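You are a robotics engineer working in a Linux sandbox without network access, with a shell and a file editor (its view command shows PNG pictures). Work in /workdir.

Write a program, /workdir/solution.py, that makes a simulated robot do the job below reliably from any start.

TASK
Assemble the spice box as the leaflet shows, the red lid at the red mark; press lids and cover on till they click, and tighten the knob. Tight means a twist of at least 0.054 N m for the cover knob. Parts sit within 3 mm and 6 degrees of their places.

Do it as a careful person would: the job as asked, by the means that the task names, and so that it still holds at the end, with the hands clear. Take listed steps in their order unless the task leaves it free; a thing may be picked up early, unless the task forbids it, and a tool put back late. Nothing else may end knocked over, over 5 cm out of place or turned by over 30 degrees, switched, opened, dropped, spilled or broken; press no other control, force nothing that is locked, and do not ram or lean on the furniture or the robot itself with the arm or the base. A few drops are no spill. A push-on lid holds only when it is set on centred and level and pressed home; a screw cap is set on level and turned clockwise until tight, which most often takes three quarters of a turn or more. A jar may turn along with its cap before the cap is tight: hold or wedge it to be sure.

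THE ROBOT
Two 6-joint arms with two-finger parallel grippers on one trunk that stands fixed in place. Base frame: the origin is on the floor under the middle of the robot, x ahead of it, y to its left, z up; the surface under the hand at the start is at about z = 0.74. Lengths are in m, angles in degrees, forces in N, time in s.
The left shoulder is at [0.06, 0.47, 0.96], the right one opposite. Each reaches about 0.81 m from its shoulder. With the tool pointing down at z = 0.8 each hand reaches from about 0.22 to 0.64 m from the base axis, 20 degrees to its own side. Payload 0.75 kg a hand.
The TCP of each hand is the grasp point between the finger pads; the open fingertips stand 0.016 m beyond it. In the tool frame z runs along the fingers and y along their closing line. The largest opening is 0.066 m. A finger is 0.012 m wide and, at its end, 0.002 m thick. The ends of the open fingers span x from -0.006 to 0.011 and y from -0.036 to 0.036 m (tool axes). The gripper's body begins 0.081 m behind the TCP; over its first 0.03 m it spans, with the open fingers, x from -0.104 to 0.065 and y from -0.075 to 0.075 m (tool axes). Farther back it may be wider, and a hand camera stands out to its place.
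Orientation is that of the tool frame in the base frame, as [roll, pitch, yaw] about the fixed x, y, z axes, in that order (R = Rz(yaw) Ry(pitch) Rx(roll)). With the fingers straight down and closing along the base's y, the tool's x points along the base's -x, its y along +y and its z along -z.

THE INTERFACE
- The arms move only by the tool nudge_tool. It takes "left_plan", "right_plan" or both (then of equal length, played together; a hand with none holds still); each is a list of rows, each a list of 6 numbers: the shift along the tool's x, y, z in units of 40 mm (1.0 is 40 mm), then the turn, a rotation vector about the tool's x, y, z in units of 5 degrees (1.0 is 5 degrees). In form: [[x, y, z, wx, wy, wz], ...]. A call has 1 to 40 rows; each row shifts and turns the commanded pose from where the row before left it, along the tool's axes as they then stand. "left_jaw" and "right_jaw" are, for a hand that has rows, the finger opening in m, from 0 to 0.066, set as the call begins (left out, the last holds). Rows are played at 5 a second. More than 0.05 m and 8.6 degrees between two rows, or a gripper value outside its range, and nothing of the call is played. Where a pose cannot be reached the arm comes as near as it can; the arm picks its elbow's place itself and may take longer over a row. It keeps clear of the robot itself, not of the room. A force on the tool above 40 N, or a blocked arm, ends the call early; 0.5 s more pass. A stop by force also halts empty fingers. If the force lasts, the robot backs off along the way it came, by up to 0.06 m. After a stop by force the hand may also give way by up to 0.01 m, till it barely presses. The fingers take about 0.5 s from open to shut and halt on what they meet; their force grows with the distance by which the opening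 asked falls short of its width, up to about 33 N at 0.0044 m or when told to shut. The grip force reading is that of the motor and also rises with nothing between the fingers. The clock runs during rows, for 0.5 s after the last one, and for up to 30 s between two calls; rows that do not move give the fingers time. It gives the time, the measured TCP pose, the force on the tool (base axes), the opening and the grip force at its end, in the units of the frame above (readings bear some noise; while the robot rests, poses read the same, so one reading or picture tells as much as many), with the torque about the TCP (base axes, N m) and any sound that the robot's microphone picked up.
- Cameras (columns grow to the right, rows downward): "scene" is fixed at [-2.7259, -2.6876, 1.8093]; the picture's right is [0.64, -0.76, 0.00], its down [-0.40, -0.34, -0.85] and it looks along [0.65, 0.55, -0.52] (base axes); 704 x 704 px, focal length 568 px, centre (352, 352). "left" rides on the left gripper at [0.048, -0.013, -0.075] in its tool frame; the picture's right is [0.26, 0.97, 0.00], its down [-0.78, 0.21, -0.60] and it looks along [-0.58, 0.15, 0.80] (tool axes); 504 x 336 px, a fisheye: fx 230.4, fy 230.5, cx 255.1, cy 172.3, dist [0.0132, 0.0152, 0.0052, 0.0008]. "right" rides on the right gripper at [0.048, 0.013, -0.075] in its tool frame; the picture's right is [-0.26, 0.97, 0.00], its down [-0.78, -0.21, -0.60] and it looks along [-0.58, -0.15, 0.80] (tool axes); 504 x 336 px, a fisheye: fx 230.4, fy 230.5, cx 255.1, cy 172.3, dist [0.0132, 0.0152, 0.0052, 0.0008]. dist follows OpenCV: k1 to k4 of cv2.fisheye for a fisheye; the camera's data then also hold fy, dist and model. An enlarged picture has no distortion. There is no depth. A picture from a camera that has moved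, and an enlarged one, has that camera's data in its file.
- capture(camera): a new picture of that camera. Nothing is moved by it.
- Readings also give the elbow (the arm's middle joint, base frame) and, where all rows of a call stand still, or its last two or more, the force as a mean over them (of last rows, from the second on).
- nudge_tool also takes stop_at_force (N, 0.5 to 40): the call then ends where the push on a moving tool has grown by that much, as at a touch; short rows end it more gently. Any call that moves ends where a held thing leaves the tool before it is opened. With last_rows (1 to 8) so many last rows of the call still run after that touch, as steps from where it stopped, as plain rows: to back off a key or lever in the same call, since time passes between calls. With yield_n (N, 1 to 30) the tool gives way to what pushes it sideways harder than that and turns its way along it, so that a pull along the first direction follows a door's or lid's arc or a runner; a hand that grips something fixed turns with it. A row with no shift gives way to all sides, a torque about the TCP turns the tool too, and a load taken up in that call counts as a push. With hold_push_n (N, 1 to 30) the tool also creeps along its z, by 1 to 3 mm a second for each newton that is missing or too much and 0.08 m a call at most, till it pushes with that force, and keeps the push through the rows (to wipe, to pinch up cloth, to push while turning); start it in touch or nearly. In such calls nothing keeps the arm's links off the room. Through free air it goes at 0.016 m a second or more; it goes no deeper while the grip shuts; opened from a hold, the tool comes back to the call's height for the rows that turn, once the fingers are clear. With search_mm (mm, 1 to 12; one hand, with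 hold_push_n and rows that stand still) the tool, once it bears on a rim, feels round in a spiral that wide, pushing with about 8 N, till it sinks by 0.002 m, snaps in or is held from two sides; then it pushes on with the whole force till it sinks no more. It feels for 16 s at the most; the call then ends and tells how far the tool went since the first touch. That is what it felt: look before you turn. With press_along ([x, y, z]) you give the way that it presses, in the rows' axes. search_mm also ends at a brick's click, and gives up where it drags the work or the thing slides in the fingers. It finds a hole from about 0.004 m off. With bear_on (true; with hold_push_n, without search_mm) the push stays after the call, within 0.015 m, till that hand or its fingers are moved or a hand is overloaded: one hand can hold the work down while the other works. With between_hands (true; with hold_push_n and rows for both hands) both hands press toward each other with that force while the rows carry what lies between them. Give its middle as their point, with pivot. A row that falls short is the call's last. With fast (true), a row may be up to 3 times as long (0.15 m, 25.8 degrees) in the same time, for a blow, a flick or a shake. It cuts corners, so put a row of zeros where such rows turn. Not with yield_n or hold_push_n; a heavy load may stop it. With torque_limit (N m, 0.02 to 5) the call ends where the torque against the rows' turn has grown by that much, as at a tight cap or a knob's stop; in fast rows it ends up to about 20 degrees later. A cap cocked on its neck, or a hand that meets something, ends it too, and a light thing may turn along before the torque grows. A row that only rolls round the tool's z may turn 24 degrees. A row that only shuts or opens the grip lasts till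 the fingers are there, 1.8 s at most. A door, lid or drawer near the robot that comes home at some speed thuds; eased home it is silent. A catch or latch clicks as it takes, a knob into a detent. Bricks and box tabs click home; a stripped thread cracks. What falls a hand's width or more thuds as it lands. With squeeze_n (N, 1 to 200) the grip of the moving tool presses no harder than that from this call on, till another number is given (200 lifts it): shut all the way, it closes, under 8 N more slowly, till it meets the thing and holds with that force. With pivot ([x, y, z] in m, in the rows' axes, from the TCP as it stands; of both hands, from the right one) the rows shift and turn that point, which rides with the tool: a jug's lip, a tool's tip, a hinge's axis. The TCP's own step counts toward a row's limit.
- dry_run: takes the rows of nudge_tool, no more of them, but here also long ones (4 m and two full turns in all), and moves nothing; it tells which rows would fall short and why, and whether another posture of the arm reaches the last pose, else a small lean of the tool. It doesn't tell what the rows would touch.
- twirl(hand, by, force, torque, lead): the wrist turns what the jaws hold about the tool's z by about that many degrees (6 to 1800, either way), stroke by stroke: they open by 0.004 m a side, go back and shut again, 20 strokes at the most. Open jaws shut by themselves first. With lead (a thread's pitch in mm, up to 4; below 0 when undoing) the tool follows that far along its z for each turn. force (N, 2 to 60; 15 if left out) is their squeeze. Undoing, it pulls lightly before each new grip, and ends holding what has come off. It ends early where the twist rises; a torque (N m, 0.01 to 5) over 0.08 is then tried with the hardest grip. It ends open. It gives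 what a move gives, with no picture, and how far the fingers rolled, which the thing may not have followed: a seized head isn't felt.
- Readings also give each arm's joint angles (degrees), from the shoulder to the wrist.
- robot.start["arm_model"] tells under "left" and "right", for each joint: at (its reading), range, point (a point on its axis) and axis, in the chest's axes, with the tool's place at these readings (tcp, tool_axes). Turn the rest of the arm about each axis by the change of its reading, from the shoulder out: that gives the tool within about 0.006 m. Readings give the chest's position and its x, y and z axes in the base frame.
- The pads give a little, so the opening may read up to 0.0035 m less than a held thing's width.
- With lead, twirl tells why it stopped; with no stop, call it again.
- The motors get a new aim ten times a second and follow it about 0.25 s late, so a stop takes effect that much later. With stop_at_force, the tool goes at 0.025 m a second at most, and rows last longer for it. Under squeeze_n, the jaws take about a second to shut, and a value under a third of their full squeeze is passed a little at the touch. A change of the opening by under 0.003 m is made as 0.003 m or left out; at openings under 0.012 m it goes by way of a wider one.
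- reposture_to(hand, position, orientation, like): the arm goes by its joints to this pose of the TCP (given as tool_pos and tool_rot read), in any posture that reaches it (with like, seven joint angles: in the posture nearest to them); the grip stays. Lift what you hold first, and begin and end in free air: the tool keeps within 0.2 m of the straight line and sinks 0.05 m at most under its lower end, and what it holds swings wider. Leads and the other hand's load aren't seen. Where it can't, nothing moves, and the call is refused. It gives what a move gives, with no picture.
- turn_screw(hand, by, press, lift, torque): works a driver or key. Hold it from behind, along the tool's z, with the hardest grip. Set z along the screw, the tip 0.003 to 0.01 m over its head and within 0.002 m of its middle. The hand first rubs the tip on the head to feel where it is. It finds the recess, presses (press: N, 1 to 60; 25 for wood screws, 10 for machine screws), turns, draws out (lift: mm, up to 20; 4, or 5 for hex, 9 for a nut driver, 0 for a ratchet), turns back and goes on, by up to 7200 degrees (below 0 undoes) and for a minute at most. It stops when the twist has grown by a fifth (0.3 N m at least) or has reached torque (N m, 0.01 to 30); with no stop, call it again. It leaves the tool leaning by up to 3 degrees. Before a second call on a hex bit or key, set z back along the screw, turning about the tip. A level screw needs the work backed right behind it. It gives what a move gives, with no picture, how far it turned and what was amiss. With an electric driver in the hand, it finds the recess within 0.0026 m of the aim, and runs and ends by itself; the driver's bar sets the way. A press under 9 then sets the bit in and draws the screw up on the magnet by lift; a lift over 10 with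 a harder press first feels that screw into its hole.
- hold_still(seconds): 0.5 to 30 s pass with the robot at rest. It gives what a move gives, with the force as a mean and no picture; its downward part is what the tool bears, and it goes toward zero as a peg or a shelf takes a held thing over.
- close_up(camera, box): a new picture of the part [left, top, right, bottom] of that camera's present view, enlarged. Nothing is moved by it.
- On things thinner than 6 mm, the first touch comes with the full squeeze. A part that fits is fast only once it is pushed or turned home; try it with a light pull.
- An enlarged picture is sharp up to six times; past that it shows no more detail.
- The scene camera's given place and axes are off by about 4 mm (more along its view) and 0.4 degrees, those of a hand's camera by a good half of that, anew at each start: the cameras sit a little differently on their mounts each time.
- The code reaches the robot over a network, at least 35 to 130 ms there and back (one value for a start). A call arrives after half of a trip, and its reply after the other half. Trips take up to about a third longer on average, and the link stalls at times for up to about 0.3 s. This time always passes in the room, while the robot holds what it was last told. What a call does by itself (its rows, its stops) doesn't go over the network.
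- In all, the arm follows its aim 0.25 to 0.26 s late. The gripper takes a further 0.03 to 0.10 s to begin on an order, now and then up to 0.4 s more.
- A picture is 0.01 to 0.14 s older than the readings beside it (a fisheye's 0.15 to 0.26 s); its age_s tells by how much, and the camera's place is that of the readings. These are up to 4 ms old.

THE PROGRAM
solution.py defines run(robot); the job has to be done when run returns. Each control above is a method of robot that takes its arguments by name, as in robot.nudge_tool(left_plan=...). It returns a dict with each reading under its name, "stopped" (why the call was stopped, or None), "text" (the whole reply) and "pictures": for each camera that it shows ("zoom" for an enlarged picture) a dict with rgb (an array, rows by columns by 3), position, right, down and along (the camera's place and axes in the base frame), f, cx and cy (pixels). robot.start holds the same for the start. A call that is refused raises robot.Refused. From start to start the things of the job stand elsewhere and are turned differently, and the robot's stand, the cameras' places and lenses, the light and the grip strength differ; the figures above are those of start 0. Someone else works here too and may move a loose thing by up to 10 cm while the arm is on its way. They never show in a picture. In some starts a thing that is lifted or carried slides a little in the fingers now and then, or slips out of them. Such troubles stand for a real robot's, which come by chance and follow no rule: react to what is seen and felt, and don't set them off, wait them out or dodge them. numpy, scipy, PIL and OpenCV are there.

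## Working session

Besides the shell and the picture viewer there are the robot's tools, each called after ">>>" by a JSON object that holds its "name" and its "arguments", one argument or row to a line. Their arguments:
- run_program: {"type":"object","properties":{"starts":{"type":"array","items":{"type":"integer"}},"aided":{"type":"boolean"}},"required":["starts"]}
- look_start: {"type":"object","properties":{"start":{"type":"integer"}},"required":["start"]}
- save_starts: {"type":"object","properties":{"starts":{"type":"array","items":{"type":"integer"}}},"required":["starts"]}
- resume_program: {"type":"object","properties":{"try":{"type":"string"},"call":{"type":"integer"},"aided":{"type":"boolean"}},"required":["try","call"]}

Start 0 reads:
clock: 0.0
left_tool_pos: [0.4483, 0.3613, 1.0325]
left_tool_rot: [179.6, -1.1, 179.9]
left_force: [-1.1, 0.0, -0.5]
left_wrist_torque: [0.01, 0.0, -0.03]
left_gripper_width: 0.066
left_grasp_force: 0.0
left_joint angles: [15.7, 9.4, 0.0, 83.3, -0.1, 88.5, 15.6]
left_elbow: [0.164, 0.4409, 1.2459]
right_tool_pos: [0.2858, -0.0314, 1.0363]
right_tool_rot: [-178.8, -0.7, -179.5]
right_force: [-0.7, 0.3, -0.8]
right_wrist_torque: [-0.01, -0.02, -0.01]
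right_gripper_width: 0.066
right_grasp_force: 0.1
right_joint angles: [62.7, 30.0, 0.0, 51.2, 0.1, 100.2, 62.2]
right_elbow: [0.152, -0.291, 1.19]
chest position: [-0.0001, 0.0001, 0.9599]
chest axes: [[1.0, 0.0, 0.0], [0.0, 1.0, 0.0], [0.0, 0.0, 1.0]]
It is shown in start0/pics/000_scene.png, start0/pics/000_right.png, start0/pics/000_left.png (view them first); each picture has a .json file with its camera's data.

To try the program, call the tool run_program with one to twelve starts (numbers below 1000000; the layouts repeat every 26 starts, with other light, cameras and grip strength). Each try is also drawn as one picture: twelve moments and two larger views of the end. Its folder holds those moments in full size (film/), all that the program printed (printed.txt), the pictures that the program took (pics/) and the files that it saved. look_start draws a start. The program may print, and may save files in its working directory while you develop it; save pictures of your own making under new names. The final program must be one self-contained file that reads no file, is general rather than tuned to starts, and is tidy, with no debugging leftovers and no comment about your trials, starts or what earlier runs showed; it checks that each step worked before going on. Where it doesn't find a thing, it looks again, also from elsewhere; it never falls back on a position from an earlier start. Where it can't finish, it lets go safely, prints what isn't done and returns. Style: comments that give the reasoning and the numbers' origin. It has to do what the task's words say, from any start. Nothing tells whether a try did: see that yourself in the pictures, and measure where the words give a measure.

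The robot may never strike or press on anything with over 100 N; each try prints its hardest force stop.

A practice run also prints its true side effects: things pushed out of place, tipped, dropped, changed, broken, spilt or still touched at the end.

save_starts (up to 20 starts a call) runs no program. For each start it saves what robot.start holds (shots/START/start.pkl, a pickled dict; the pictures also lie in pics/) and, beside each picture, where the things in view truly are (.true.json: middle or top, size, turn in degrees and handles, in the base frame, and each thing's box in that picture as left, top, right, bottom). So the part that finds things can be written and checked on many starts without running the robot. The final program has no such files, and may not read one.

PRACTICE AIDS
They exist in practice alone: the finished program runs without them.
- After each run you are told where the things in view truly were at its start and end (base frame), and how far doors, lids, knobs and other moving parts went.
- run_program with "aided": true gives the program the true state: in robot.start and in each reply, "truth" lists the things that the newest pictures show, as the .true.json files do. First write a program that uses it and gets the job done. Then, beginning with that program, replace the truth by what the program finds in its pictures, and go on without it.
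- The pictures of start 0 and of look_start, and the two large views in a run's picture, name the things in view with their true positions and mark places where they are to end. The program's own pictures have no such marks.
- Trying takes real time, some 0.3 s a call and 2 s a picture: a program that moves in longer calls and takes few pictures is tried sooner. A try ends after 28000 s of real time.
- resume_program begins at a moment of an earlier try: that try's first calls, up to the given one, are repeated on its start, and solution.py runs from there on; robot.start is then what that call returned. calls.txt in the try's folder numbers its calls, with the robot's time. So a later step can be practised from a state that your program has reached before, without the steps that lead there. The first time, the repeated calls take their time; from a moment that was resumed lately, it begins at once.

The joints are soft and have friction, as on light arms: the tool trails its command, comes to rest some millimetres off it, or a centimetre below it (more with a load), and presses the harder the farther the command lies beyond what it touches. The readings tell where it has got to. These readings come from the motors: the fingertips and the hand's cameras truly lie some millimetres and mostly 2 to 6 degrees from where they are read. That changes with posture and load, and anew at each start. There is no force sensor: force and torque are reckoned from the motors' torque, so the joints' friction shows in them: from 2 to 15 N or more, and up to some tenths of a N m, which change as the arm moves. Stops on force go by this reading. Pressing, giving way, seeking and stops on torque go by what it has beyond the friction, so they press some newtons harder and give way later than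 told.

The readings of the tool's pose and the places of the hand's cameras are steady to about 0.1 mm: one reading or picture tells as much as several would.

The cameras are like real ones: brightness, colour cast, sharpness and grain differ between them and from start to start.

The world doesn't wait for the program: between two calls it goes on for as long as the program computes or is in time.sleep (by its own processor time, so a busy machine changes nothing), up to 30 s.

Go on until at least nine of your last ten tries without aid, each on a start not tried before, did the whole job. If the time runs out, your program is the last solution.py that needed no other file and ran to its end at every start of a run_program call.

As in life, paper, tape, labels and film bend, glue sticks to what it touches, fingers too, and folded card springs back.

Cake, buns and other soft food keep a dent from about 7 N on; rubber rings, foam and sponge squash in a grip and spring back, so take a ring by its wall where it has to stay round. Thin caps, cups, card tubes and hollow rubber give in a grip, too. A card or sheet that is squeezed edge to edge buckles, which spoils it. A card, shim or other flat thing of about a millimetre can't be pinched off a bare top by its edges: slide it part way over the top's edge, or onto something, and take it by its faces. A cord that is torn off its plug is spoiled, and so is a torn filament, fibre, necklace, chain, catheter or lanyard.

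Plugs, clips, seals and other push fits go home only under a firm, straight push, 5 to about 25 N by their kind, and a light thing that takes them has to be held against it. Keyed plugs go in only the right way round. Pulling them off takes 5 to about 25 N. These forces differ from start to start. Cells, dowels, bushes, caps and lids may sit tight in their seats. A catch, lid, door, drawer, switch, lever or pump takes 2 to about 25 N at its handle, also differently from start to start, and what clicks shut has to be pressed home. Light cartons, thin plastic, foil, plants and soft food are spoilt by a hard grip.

```bash
cd /workdir; ls -laR . | head -50; cat start0/pics/*.json; nproc; free -g; python3 -c "import cv2,scipy,numpy;print(cv2.__version__,scipy.__version__,numpy.__version__)"; python3 --version
```

```text
.:
total 16
drwxr-xr-x  4 agent agent 4096 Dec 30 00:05 .
drwxr-xr-x 22 root  root  4096 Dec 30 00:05 ..
drwxr-xr-x  2 agent agent 4096 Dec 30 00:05 pics
drwxr-xr-x  3 agent agent 4096 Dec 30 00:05 start0

./pics:
total 8
drwxr-xr-x 2 agent agent 4096 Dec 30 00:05 .
drwxr-xr-x 4 agent agent 4096 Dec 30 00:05 ..

./start0:
total 12
drwxr-xr-x 3 agent agent 4096 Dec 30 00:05 .
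drwxr-xr-x 4 agent agent 4096 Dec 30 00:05 ..
drwxr-xr-x 2 agent agent 4096 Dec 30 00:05 pics

./start0/pics:
total 1160
drwxr-xr-x 2 agent agent   4096 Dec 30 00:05 .
drwxr-xr-x 3 agent agent   4096 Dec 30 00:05 ..
-rw-r--r-- 1 agent agent    272 Jan  1  1970 000_left.json
-rw-r--r-- 1 agent agent 251719 Jan  1  1970 000_left.png
-rw-r--r-- 1 agent agent    275 Jan  1  1970 000_right.json
-rw-r--r-- 1 agent agent 252833 Jan  1  1970 000_right.png
-rw-r--r-- 1 agent agent    199 Jan  1  1970 000_scene.json
-rw-r--r-- 1 agent agent 659328 Jan  1  1970 000_scene.png
{"position": [0.4018, 0.3473, 1.1087], "right": [-0.2546, 0.967, 0.0126], "down": [0.7878, 0.1999, 0.5827], "along": [0.5609, 0.1584, -0.8126], "f": 230.4, "cx": 255.1, "cy": 172.3, "fy": 230.5, "dist": [0.0132, 0.0152, 0.0052, 0.0008], "model": "fisheye", "age_s": 0.213}{"position": [0.2389, -0.0176, 1.1115], "right": [0.248, 0.9685, -0.0223], "down": [0.7841, -0.1872, 0.5917], "along": [0.5689, -0.1641, -0.8058], "f": 230.4, "cx": 255.1, "cy": 172.3, "fy": 230.5, "dist": [0.0132, 0.0152, 0.0052, 0.0008], "model": "fisheye", "age_s": 0.178}{"position": [-2.7259, -2.6876, 1.8093], "right": [0.6441, -0.7649, 0.0], "down": [-0.4015, -0.3381, -0.8512], "along": [0.6511, 0.5482, -0.5249], "f": 567.5, "cx": 352.0, "cy": 352.0, "age_s": 0.12}2
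               total        used        free      shared  buff/cache   available
Mem:               3           0           3           0           0           3
Swap:              0           0           0
4.12.0 1.16.1 2.3.5
Python 3.13.15
```

View /workdir/start0/pics/000_scene.png

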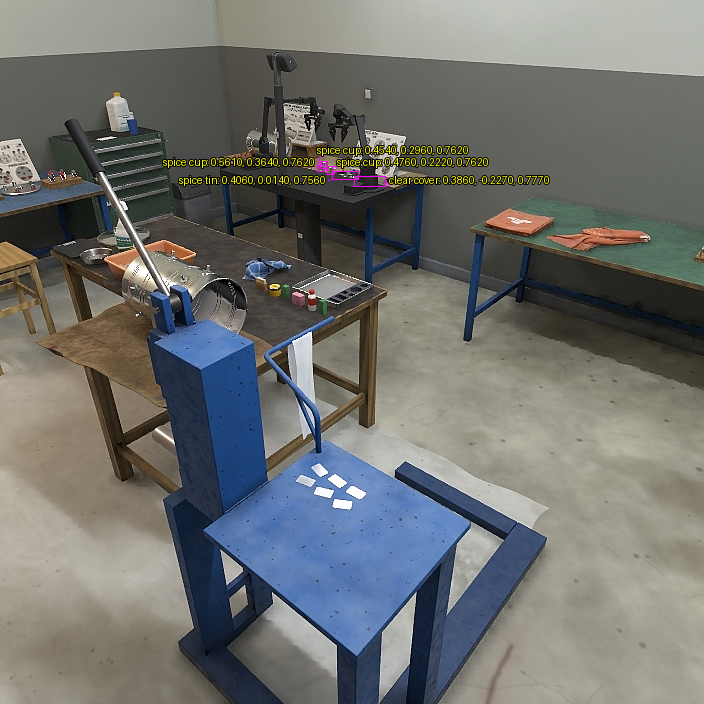

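View /workdir/start0/pics/000_right.png

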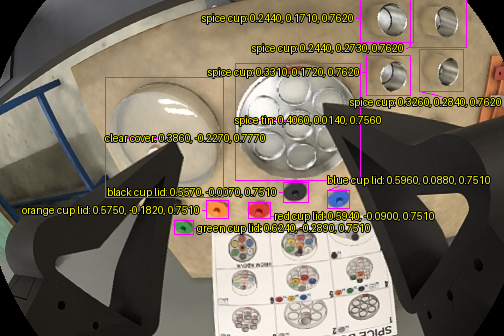

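View /workdir/start0/pics/000_left.png

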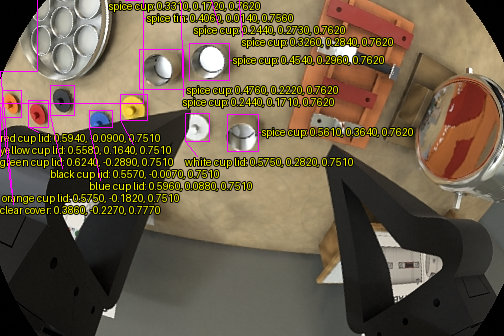

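>>> {"name": "save_starts", "arguments": {
  "starts": [0,1,2,3,4,5,6,7,8,9,10,11,12]
}}

```text
shots/0: start.pkl, pics/000_scene.true.json, pics/000_right.true.json, pics/000_left.true.json
shots/1: start.pkl, pics/000_scene.true.json, pics/000_right.true.json, pics/000_left.true.json
shots/2: start.pkl, pics/000_scene.true.json, pics/000_right.true.json, pics/000_left.true.json
shots/3: start.pkl, pics/000_scene.true.json, pics/000_right.true.json, pics/000_left.true.json
shots/4: start.pkl, pics/000_scene.true.json, pics/000_right.true.json, pics/000_left.true.json
shots/5: start.pkl, pics/000_scene.true.json, pics/000_right.true.json, pics/000_left.true.json
shots/6: start.pkl, pics/000_scene.true.json, pics/000_right.true.json, pics/000_left.true.json
shots/7: start.pkl, pics/000_scene.true.json, pics/000_right.true.json, pics/000_left.true.json
shots/8: start.pkl, pics/000_scene.true.json, pics/000_right.true.json, pics/000_left.true.json
shots/9: start.pkl, pics/000_scene.true.json, pics/000_right.true.json, pics/000_left.true.json
shots/10: start.pkl, pics/000_scene.true.json, pics/000_right.true.json, pics/000_left.true.json
shots/11: start.pkl, pics/000_scene.true.json, pics/000_right.true.json, pics/000_left.true.json
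shots/12: start.pkl, pics/000_scene.true.json, pics/000_right.true.json, pics/000_left.true.json
```

>>> {"name": "look_start", "arguments": {
  "start": 1
}}

```text
clock: 0.0
left_tool_pos: [0.4399, 0.3415, 0.9867]
left_tool_rot: [179.7, -1.1, 179.9]
left_force: [0.3, 0.3, 0.8]
left_wrist_torque: [-0.02, -0.02, 0.05]
left_gripper_width: 0.066
left_grasp_force: 0.0
left_joint angles: [18.7, 10.0, 0.0, 91.2, 0.1, 80.0, 18.5]
left_elbow: [0.1649, 0.4352, 1.245]
right_tool_pos: [0.3487, -0.0436, 0.975]
right_tool_rot: [-179.0, -0.9, -179.5]
right_force: [0.3, -0.6, -0.3]
right_wrist_torque: [-0.02, -0.01, 0.02]
right_gripper_width: 0.066
right_grasp_force: 0.1
right_joint angles: [55.8, 34.7, 0.0, 54.9, 0.2, 91.7, 55.3]
right_elbow: [0.183, -0.2881, 1.173]
chest position: [-0.0001, -0.0001, 0.96]
chest axes: [[1.0, 0.0, 0.0], [0.0, 1.0, 0.0], [0.0, 0.0, 1.0]]
pictures: runs/002_start1/pics/000_scene.png, runs/002_start1/pics/000_right.png, runs/002_start1/pics/000_left.png
```

```bash
cd /workdir; ls -R shots/0 runs; cat shots/0/pics/000_right.true.json; echo; cat shots/0/pics/000_left.true.json; echo; cat shots/0/pics/000_scene.true.json; python3 -c "
import pickle
s=pickle.load(open('shots/0/start.pkl','rb'))
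for k,v in s.items():
    if k=='pictures':
        for c,p in v.items(): print(c,{a:(b if a!='rgb' else b.shape) for a,b in p.items()})
    else: print(k,repr(v))
"
```

```text
runs:
002_start1

runs/002_start1:
pics

runs/002_start1/pics:
000_left.json
000_left.png
000_right.json
000_right.png
000_scene.json
000_scene.png

shots/0:
pics
start.pkl

shots/0/pics:
000_left.json
000_left.png
000_left.true.json
000_right.json
000_right.png
000_right.true.json
000_scene.json
000_scene.png
000_scene.true.json
{"time_s": 0.0, "things": [{"name": "spice tin", "centre": [0.406, 0.014, 0.756], "size": [0.211, 0.211, 0.032], "yaw": -91.0, "tilt": 0, "foot_top_z": [0.74, 0.772], "box": [235, 63, 360, 180]}, {"name": "spice cup", "centre": [0.331, 0.172, 0.762], "size": [0.049, 0.049, 0.045], "yaw": 104.0, "tilt": 0, "foot_top_z": [0.74, 0.785], "box": [366, 55, 410, 95]}, {"name": "spice cup", "centre": [0.476, 0.222, 0.762], "size": [0.049, 0.049, 0.045], "yaw": 6.0, "tilt": 0, "foot_top_z": [0.74, 0.785]}, {"name": "spice cup", "centre": [0.561, 0.364, 0.762], "size": [0.049, 0.049, 0.045], "yaw": -8.0, "tilt": 0, "foot_top_z": [0.74, 0.785]}, {"name": "spice cup", "centre": [0.244, 0.273, 0.762], "size": [0.049, 0.049, 0.045], "yaw": -89.0, "tilt": 0, "foot_top_z": [0.74, 0.785], "box": [410, -6, 466, 47]}, {"name": "spice cup", "centre": [0.244, 0.171, 0.762], "size": [0.049, 0.049, 0.045], "yaw": 20.0, "tilt": 0, "foot_top_z": [0.74, 0.785], "box": [360, -4, 413, 42]}, {"name": "spice cup", "centre": [0.326, 0.284, 0.762], "size": [0.049, 0.049, 0.045], "yaw": 157.0, "tilt": 0, "foot_top_z": [0.74, 0.785], "box": [419, 49, 463, 91]}, {"name": "spice cup", "centre": [0.454, 0.296, 0.762], "size": [0.049, 0.049, 0.045], "yaw": 158.0, "tilt": 0, "foot_top_z": [0.74, 0.785]}, {"name":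 "red cup lid", "centre": [0.594, -0.09, 0.751], "size": [0.05, 0.05, 0.022], "yaw": -41.0, "tilt": 0, "foot_top_z": [0.74, 0.762], "box": [248, 202, 270, 218]}, {"name": "yellow cup lid", "centre": [0.558, 0.164, 0.751], "size": [0.05, 0.05, 0.022], "yaw": -93.0, "tilt": 0, "foot_top_z": [0.74, 0.762]}, {"name": "green cup lid", "centre": [0.624, -0.289, 0.751], "size": [0.05, 0.05, 0.022], "yaw": -92.0, "tilt": 0, "foot_top_z": [0.74, 0.762], "box": [174, 220, 193, 234]}, {"name": "black cup lid", "centre": [0.557, -0.007, 0.751], "size": [0.05, 0.05, 0.022], "yaw": -91.0, "tilt": 0, "foot_top_z": [0.74, 0.762], "box": [283, 182, 308, 202]}, {"name": "white cup lid", "centre": [0.575, 0.282, 0.751], "size": [0.05, 0.05, 0.022], "yaw": -89.0, "tilt": 0, "foot_top_z": [0.74, 0.762]}, {"name": "blue cup lid", "centre": [0.596, 0.088, 0.751], "size": [0.05, 0.05, 0.022], "yaw": -79.0, "tilt": 0, "foot_top_z": [0.74, 0.762], "box": [327, 190, 349, 208]}, {"name": "orange cup lid", "centre": [0.575, -0.182, 0.751], "size": [0.05, 0.05, 0.022], "yaw": -147.0, "tilt": 0, "foot_top_z": [0.74, 0.762], "box": [206, 200, 228, 218]}, {"name": "clear cover", "centre": [0.386, -0.227, 0.777], "size": [0.212, 0.212, 0.075], "yaw": -86.0, "tilt": 0, "foot_top_z": [0.74, 0.815], "box": [105, 77, 223, 197]}]}
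{"time_s": 0.0, "things": [{"name": "spice tin", "centre": [0.406, 0.014, 0.756], "size": [0.211, 0.211, 0.032], "yaw": -91.0, "tilt": 0, "foot_top_z": [0.74, 0.772], "box": [-10, -71, 143, 103]}, {"name": "spice cup", "centre": [0.331, 0.172, 0.762], "size": [0.049, 0.049, 0.045], "yaw": 104.0, "tilt": 0, "foot_top_z": [0.74, 0.785], "box": [109, -56, 171, -1]}, {"name": "spice cup", "centre": [0.476, 0.222, 0.762], "size": [0.049, 0.049, 0.045], "yaw": 6.0, "tilt": 0, "foot_top_z": [0.74, 0.785], "box": [139, 49, 183, 89]}, {"name": "spice cup", "centre": [0.561, 0.364, 0.762], "size": [0.049, 0.049, 0.045], "yaw": -8.0, "tilt": 0, "foot_top_z": [0.74, 0.785], "box": [227, 114, 258, 151]}, {"name": "spice cup", "centre": [0.244, 0.273, 0.762], "size": [0.049, 0.049, 0.045], "yaw": -89.0, "tilt": 0, "foot_top_z": [0.74, 0.785], "box": [194, -104, 243, -58]}, {"name": "spice cup", "centre": [0.244, 0.171, 0.762], "size": [0.049, 0.049, 0.045], "yaw": 20.0, "tilt": 0, "foot_top_z": [0.74, 0.785], "box": [113, -97, 179, -54]}, {"name": "spice cup", "centre": [0.326, 0.284, 0.762], "size": [0.049, 0.049, 0.045], "yaw": 157.0, "tilt": 0, "foot_top_z": [0.74, 0.785], "box": [193, -49, 238, -6]}, {"name": "spice cup", "centre": [0.454, 0.296, 0.762], "size": [0.049, 0.049, 0.045], "yaw": 158.0, "tilt": 0, "foot_top_z": [0.74, 0.785], "box": [189, 43, 229, 80]}, {"name": "red cup lid", "centre": [0.594, -0.09, 0.751], "size": [0.05, 0.05, 0.022], "yaw": -41.0, "tilt": 0, "foot_top_z": [0.74, 0.762], "box": [28, 100, 48, 127]}, {"name": "yellow cup lid", "centre": [0.558, 0.164, 0.751], "size": [0.05, 0.05, 0.022], "yaw": -93.0, "tilt": 0, "foot_top_z": [0.74, 0.762], "box": [120, 94, 147, 120]}, {"name": "green cup lid", "centre": [0.624, -0.289, 0.751], "size": [0.05, 0.05, 0.022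], "yaw": -92.0, "tilt": 0, "foot_top_z": [0.74, 0.762], "box": [-16, 107, 0, 130]}, {"name": "black cup lid", "centre": [0.557, -0.007, 0.751], "size": [0.05, 0.05, 0.022], "yaw": -91.0, "tilt": 0, "foot_top_z": [0.74, 0.762], "box": [50, 85, 74, 115]}, {"name": "white cup lid", "centre": [0.575, 0.282, 0.751], "size": [0.05, 0.05, 0.022], "yaw": -89.0, "tilt": 0, "foot_top_z": [0.74, 0.762], "box": [185, 113, 209, 141]}, {"name": "blue cup lid", "centre": [0.596, 0.088, 0.751], "size": [0.05, 0.05, 0.022], "yaw": -79.0, "tilt": 0, "foot_top_z": [0.74, 0.762], "box": [89, 110, 112, 127]}, {"name": "orange cup lid", "centre": [0.575, -0.182, 0.751], "size": [0.05, 0.05, 0.022], "yaw": -147.0, "tilt": 0, "foot_top_z": [0.74, 0.762], "box": [2, 90, 21, 117]}, {"name": "clear cover", "centre": [0.386, -0.227, 0.777], "size": [0.212, 0.212, 0.075], "yaw": -86.0, "tilt": 0, "foot_top_z": [0.74, 0.815], "box": [-10, -17, 37, 71]}]}
{"time_s": 0.0, "things": [{"name": "spice tin", "centre": [0.406, 0.014, 0.756], "size": [0.211, 0.211, 0.032], "yaw": -91.0, "tilt": 0, "foot_top_z": [0.74, 0.772], "box": [332, 171, 358, 179]}, {"name": "spice cup", "centre": [0.331, 0.172, 0.762], "size": [0.049, 0.049, 0.045], "yaw": 104.0, "tilt": 0, "foot_top_z": [0.74, 0.785]}, {"name": "spice cup", "centre": [0.476, 0.222, 0.762], "size": [0.049, 0.049, 0.045], "yaw": 6.0, "tilt": 0, "foot_top_z": [0.74, 0.785], "box": [327, 166, 333, 174]}, {"name": "spice cup", "centre": [0.561, 0.364, 0.762], "size": [0.049, 0.049, 0.045], "yaw": -8.0, "tilt": 0, "foot_top_z": [0.74, 0.785], "box": [321, 161, 327, 168]}, {"name": "spice cup", "centre": [0.244, 0.273, 0.762], "size": [0.049, 0.049, 0.045], "yaw": -89.0, "tilt": 0, "foot_top_z": [0.74, 0.785]}, {"name": "spice cup", "centre": [0.244, 0.171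, 0.762], "size": [0.049, 0.049, 0.045], "yaw": 20.0, "tilt": 0, "foot_top_z": [0.74, 0.785]}, {"name": "spice cup", "centre": [0.326, 0.284, 0.762], "size": [0.049, 0.049, 0.045], "yaw": 157.0, "tilt": 0, "foot_top_z": [0.74, 0.785]}, {"name": "spice cup", "centre": [0.454, 0.296, 0.762], "size": [0.049, 0.049, 0.045], "yaw": 158.0, "tilt": 0, "foot_top_z": [0.74, 0.785], "box": [317, 165, 324, 171]}, {"name": "red cup lid", "centre": [0.594, -0.09, 0.751], "size": [0.05, 0.05, 0.022], "yaw": -41.0, "tilt": 0, "foot_top_z": [0.74, 0.762]}, {"name": "yellow cup lid", "centre": [0.558, 0.164, 0.751], "size": [0.05, 0.05, 0.022], "yaw": -93.0, "tilt": 0, "foot_top_z": [0.74, 0.762]}, {"name": "green cup lid", "centre": [0.624, -0.289, 0.751], "size": [0.05, 0.05, 0.022], "yaw": -92.0, "tilt": 0, "foot_top_z": [0.74, 0.762]}, {"name": "black cup lid", "centre": [0.557, -0.007, 0.751], "size": [0.05, 0.05, 0.022], "yaw": -91.0, "tilt": 0, "foot_top_z": [0.74, 0.762]}, {"name": "white cup lid", "centre": [0.575, 0.282, 0.751], "size": [0.05, 0.05, 0.022], "yaw": -89.0, "tilt": 0, "foot_top_z": [0.74, 0.762]}, {"name": "blue cup lid", "centre": [0.596, 0.088, 0.751], "size": [0.05, 0.05, 0.022], "yaw": -79.0, "tilt": 0, "foot_top_z": [0.74, 0.762]}, {"name": "orange cup lid", "centre": [0.575, -0.182, 0.751], "size": [0.05, 0.05, 0.022], "yaw": -147.0, "tilt": 0, "foot_top_z": [0.74, 0.762]}, {"name": "clear cover", "centre": [0.386, -0.227, 0.777], "size": [0.212, 0.212, 0.075], "yaw": -86.0, "tilt": 0, "foot_top_z": [0.74, 0.815], "box": [354, 176, 385, 186]}]}stopped None
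text 'clock: 0.0\nleft_tool_pos: [0.4483, 0.3613, 1.0325]\nleft_tool_rot: [179.6, -1.1, 179.9]\nleft_force: [-1.1, 0.0, -0.5]\nleft_wrist_torque: [0.01, 0.0, -0.03]\nleft_gripper_width: 0.066\nleft_grasp_force: 0.0\nleft_joint angles: [15.7, 9.4, 0.0, 83.3, -0.1, 88.5, 15.6]\nleft_elbow: [0.164, 0.4409, 1.2459]\nright_tool_pos: [0.2858, -0.0314, 1.0363]\nright_tool_rot: [-178.8, -0.7, -179.5]\nright_force: [-0.7, 0.3, -0.8]\nright_wrist_torque: [-0.01, -0.02, -0.01]\nright_gripper_width: 0.066\nright_grasp_force: 0.1\nright_joint angles: [62.7, 30.0, 0.0, 51.2, 0.1, 100.2, 62.2]\nright_elbow: [0.152, -0.291, 1.19]\nchest position: [-0.0001, 0.0001, 0.9599]\nchest axes: [[1.0, 0.0, 0.0], [0.0, 1.0, 0.0], [0.0, 0.0, 1.0]]'
clock 0.0
left_tool_pos [0.4483, 0.3613, 1.0325]
left_tool_rot [179.6, -1.1, 179.9]
left_force [-1.1, 0.0, -0.5]
left_wrist_torque [0.01, 0.0, -0.03]
left_gripper_width 0.066
left_grasp_force 0.0
left_joint angles [15.7, 9.4, 0.0, 83.3, -0.1, 88.5, 15.6]
left_elbow [0.164, 0.4409, 1.2459]
right_tool_pos [0.2858, -0.0314, 1.0363]
right_tool_rot [-178.8, -0.7, -179.5]
right_force [-0.7, 0.3, -0.8]
right_wrist_torque [-0.01, -0.02, -0.01]
right_gripper_width 0.066
right_grasp_force 0.1
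right_joint angles [62.7, 30.0, 0.0, 51.2, 0.1, 100.2, 62.2]
right_elbow [0.152, -0.291, 1.19]
chest position [-0.0001, 0.0001, 0.9599]
chest axes [[1.0, 0.0, 0.0], [0.0, 1.0, 0.0], [0.0, 0.0, 1.0]]
scene {'position': array([-2.7259, -2.6876,  1.8093]), 'right': array([ 0.6441, -0.7649,  0.    ]), 'down': array([-0.4015, -0.3381, -0.8512]), 'along': array([ 0.6511,  0.5482, -0.5249]), 'f': 567.5, 'cx': 352.0, 'cy': 352.0, 'age_s': 0.12, 'rgb': (704, 704, 3)}
right {'position': array([ 0.2389, -0.0176,  1.1115]), 'right': array([ 0.248 ,  0.9685, -0.0223]), 'down': array([ 0.7841, -0.1872,  0.5917]), 'along': array([ 0.5689, -0.1641, -0.8058]), 'f': 230.4, 'cx': 255.1, 'cy': 172.3, 'fy': 230.5, 'dist': array([0.0132, 0.0152, 0.0052, 0.0008]), 'model': 'fisheye', 'age_s': 0.178, 'rgb': (336, 504, 3)}
left {'position': array([0.4018, 0.3473, 1.1087]), 'right': array([-0.2546,  0.967 ,  0.0126]), 'down': array([0.7878, 0.1999, 0.5827]), 'along': array([ 0.5609,  0.1584, -0.8126]), 'f': 230.4, 'cx': 255.1, 'cy': 172.3, 'fy': 230.5, 'dist': array([0.0132, 0.0152, 0.0052, 0.0008]), 'model': 'fisheye', 'age_s': 0.213, 'rgb': (336, 504, 3)}
arm_model {'left': {'at': [15.71, 9.39, 0.0, 83.32, -0.08, 88.53, 15.61], 'range': [[-175.0, 175.0], [-104.0, 70.0], [0.0, 0.0], [2.0, 178.0], [-175.0, 175.0], [-105.0, 126.0], [-175.0, 175.0]], 'point': [[0.06, 0.47, -0.048], [0.06, 0.47, 0.0], [0.06, 0.47, 0.0], [0.1637, 0.4408, 0.2863], [0.356, 0.3868, 0.2768], [0.4521, 0.3597, 0.2721], [0.45, 0.3605, 0.1674]], 'axis': [[0.0, 0.0, -1.0], [0.2707, 0.9627, 0.0], [0.0, 0.0, 0.0], [0.2707, 0.9627, 0.0], [-0.9616, 0.2704, 0.0473], [0.2708, 0.9626, 0.0015], [0.0205, -0.0073, 0.9998]], 'slides': [False, False, False, False, False, False, False], 'tcp': [0.4481, 0.3612, 0.0724], 'tool_axes': [[-0.9998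, 0.0009, 0.0198], [0.0011, 1.0, 0.0073], [-0.0197, 0.0073, -0.9998]]}, 'right': {'at': [62.73, 30.0, 0.0, 51.19, 0.08, 100.19, 62.21], 'range': [[-175.0, 175.0], [-104.0, 70.0], [0.0, 0.0], [2.0, 178.0], [-175.0, 175.0], [-105.0, 126.0], [-175.0, 175.0]], 'point': [[0.06, -0.47, -0.0481], [0.06, -0.47, 0.0], [0.06, -0.47, 0.0], [0.1524, -0.2908, 0.23], [0.2429, -0.1152, 0.2607], [0.2882, -0.0273, 0.276], [0.2869, -0.0295, 0.1713]], 'axis': [[0.0, 0.0, 1.0], [-0.8889, 0.4582, 0.0], [0.0, 0.0, 0.0], [-0.8889, 0.4582, 0.0], [0.4528, 0.8784, 0.1531], [-0.889, 0.458, 0.0015], [-0.0123, -0.0208, -0.9997]], 'slides': [False, False, False, False, False, False, False], 'tcp': [0.2858, -0.0315, 0.0763], 'tool_axes': [[-0.9999, -0.0084, 0.0117], [-0.0086, 0.9998, -0.0206], [-0.0115, -0.0207, -0.9997]]}}
```

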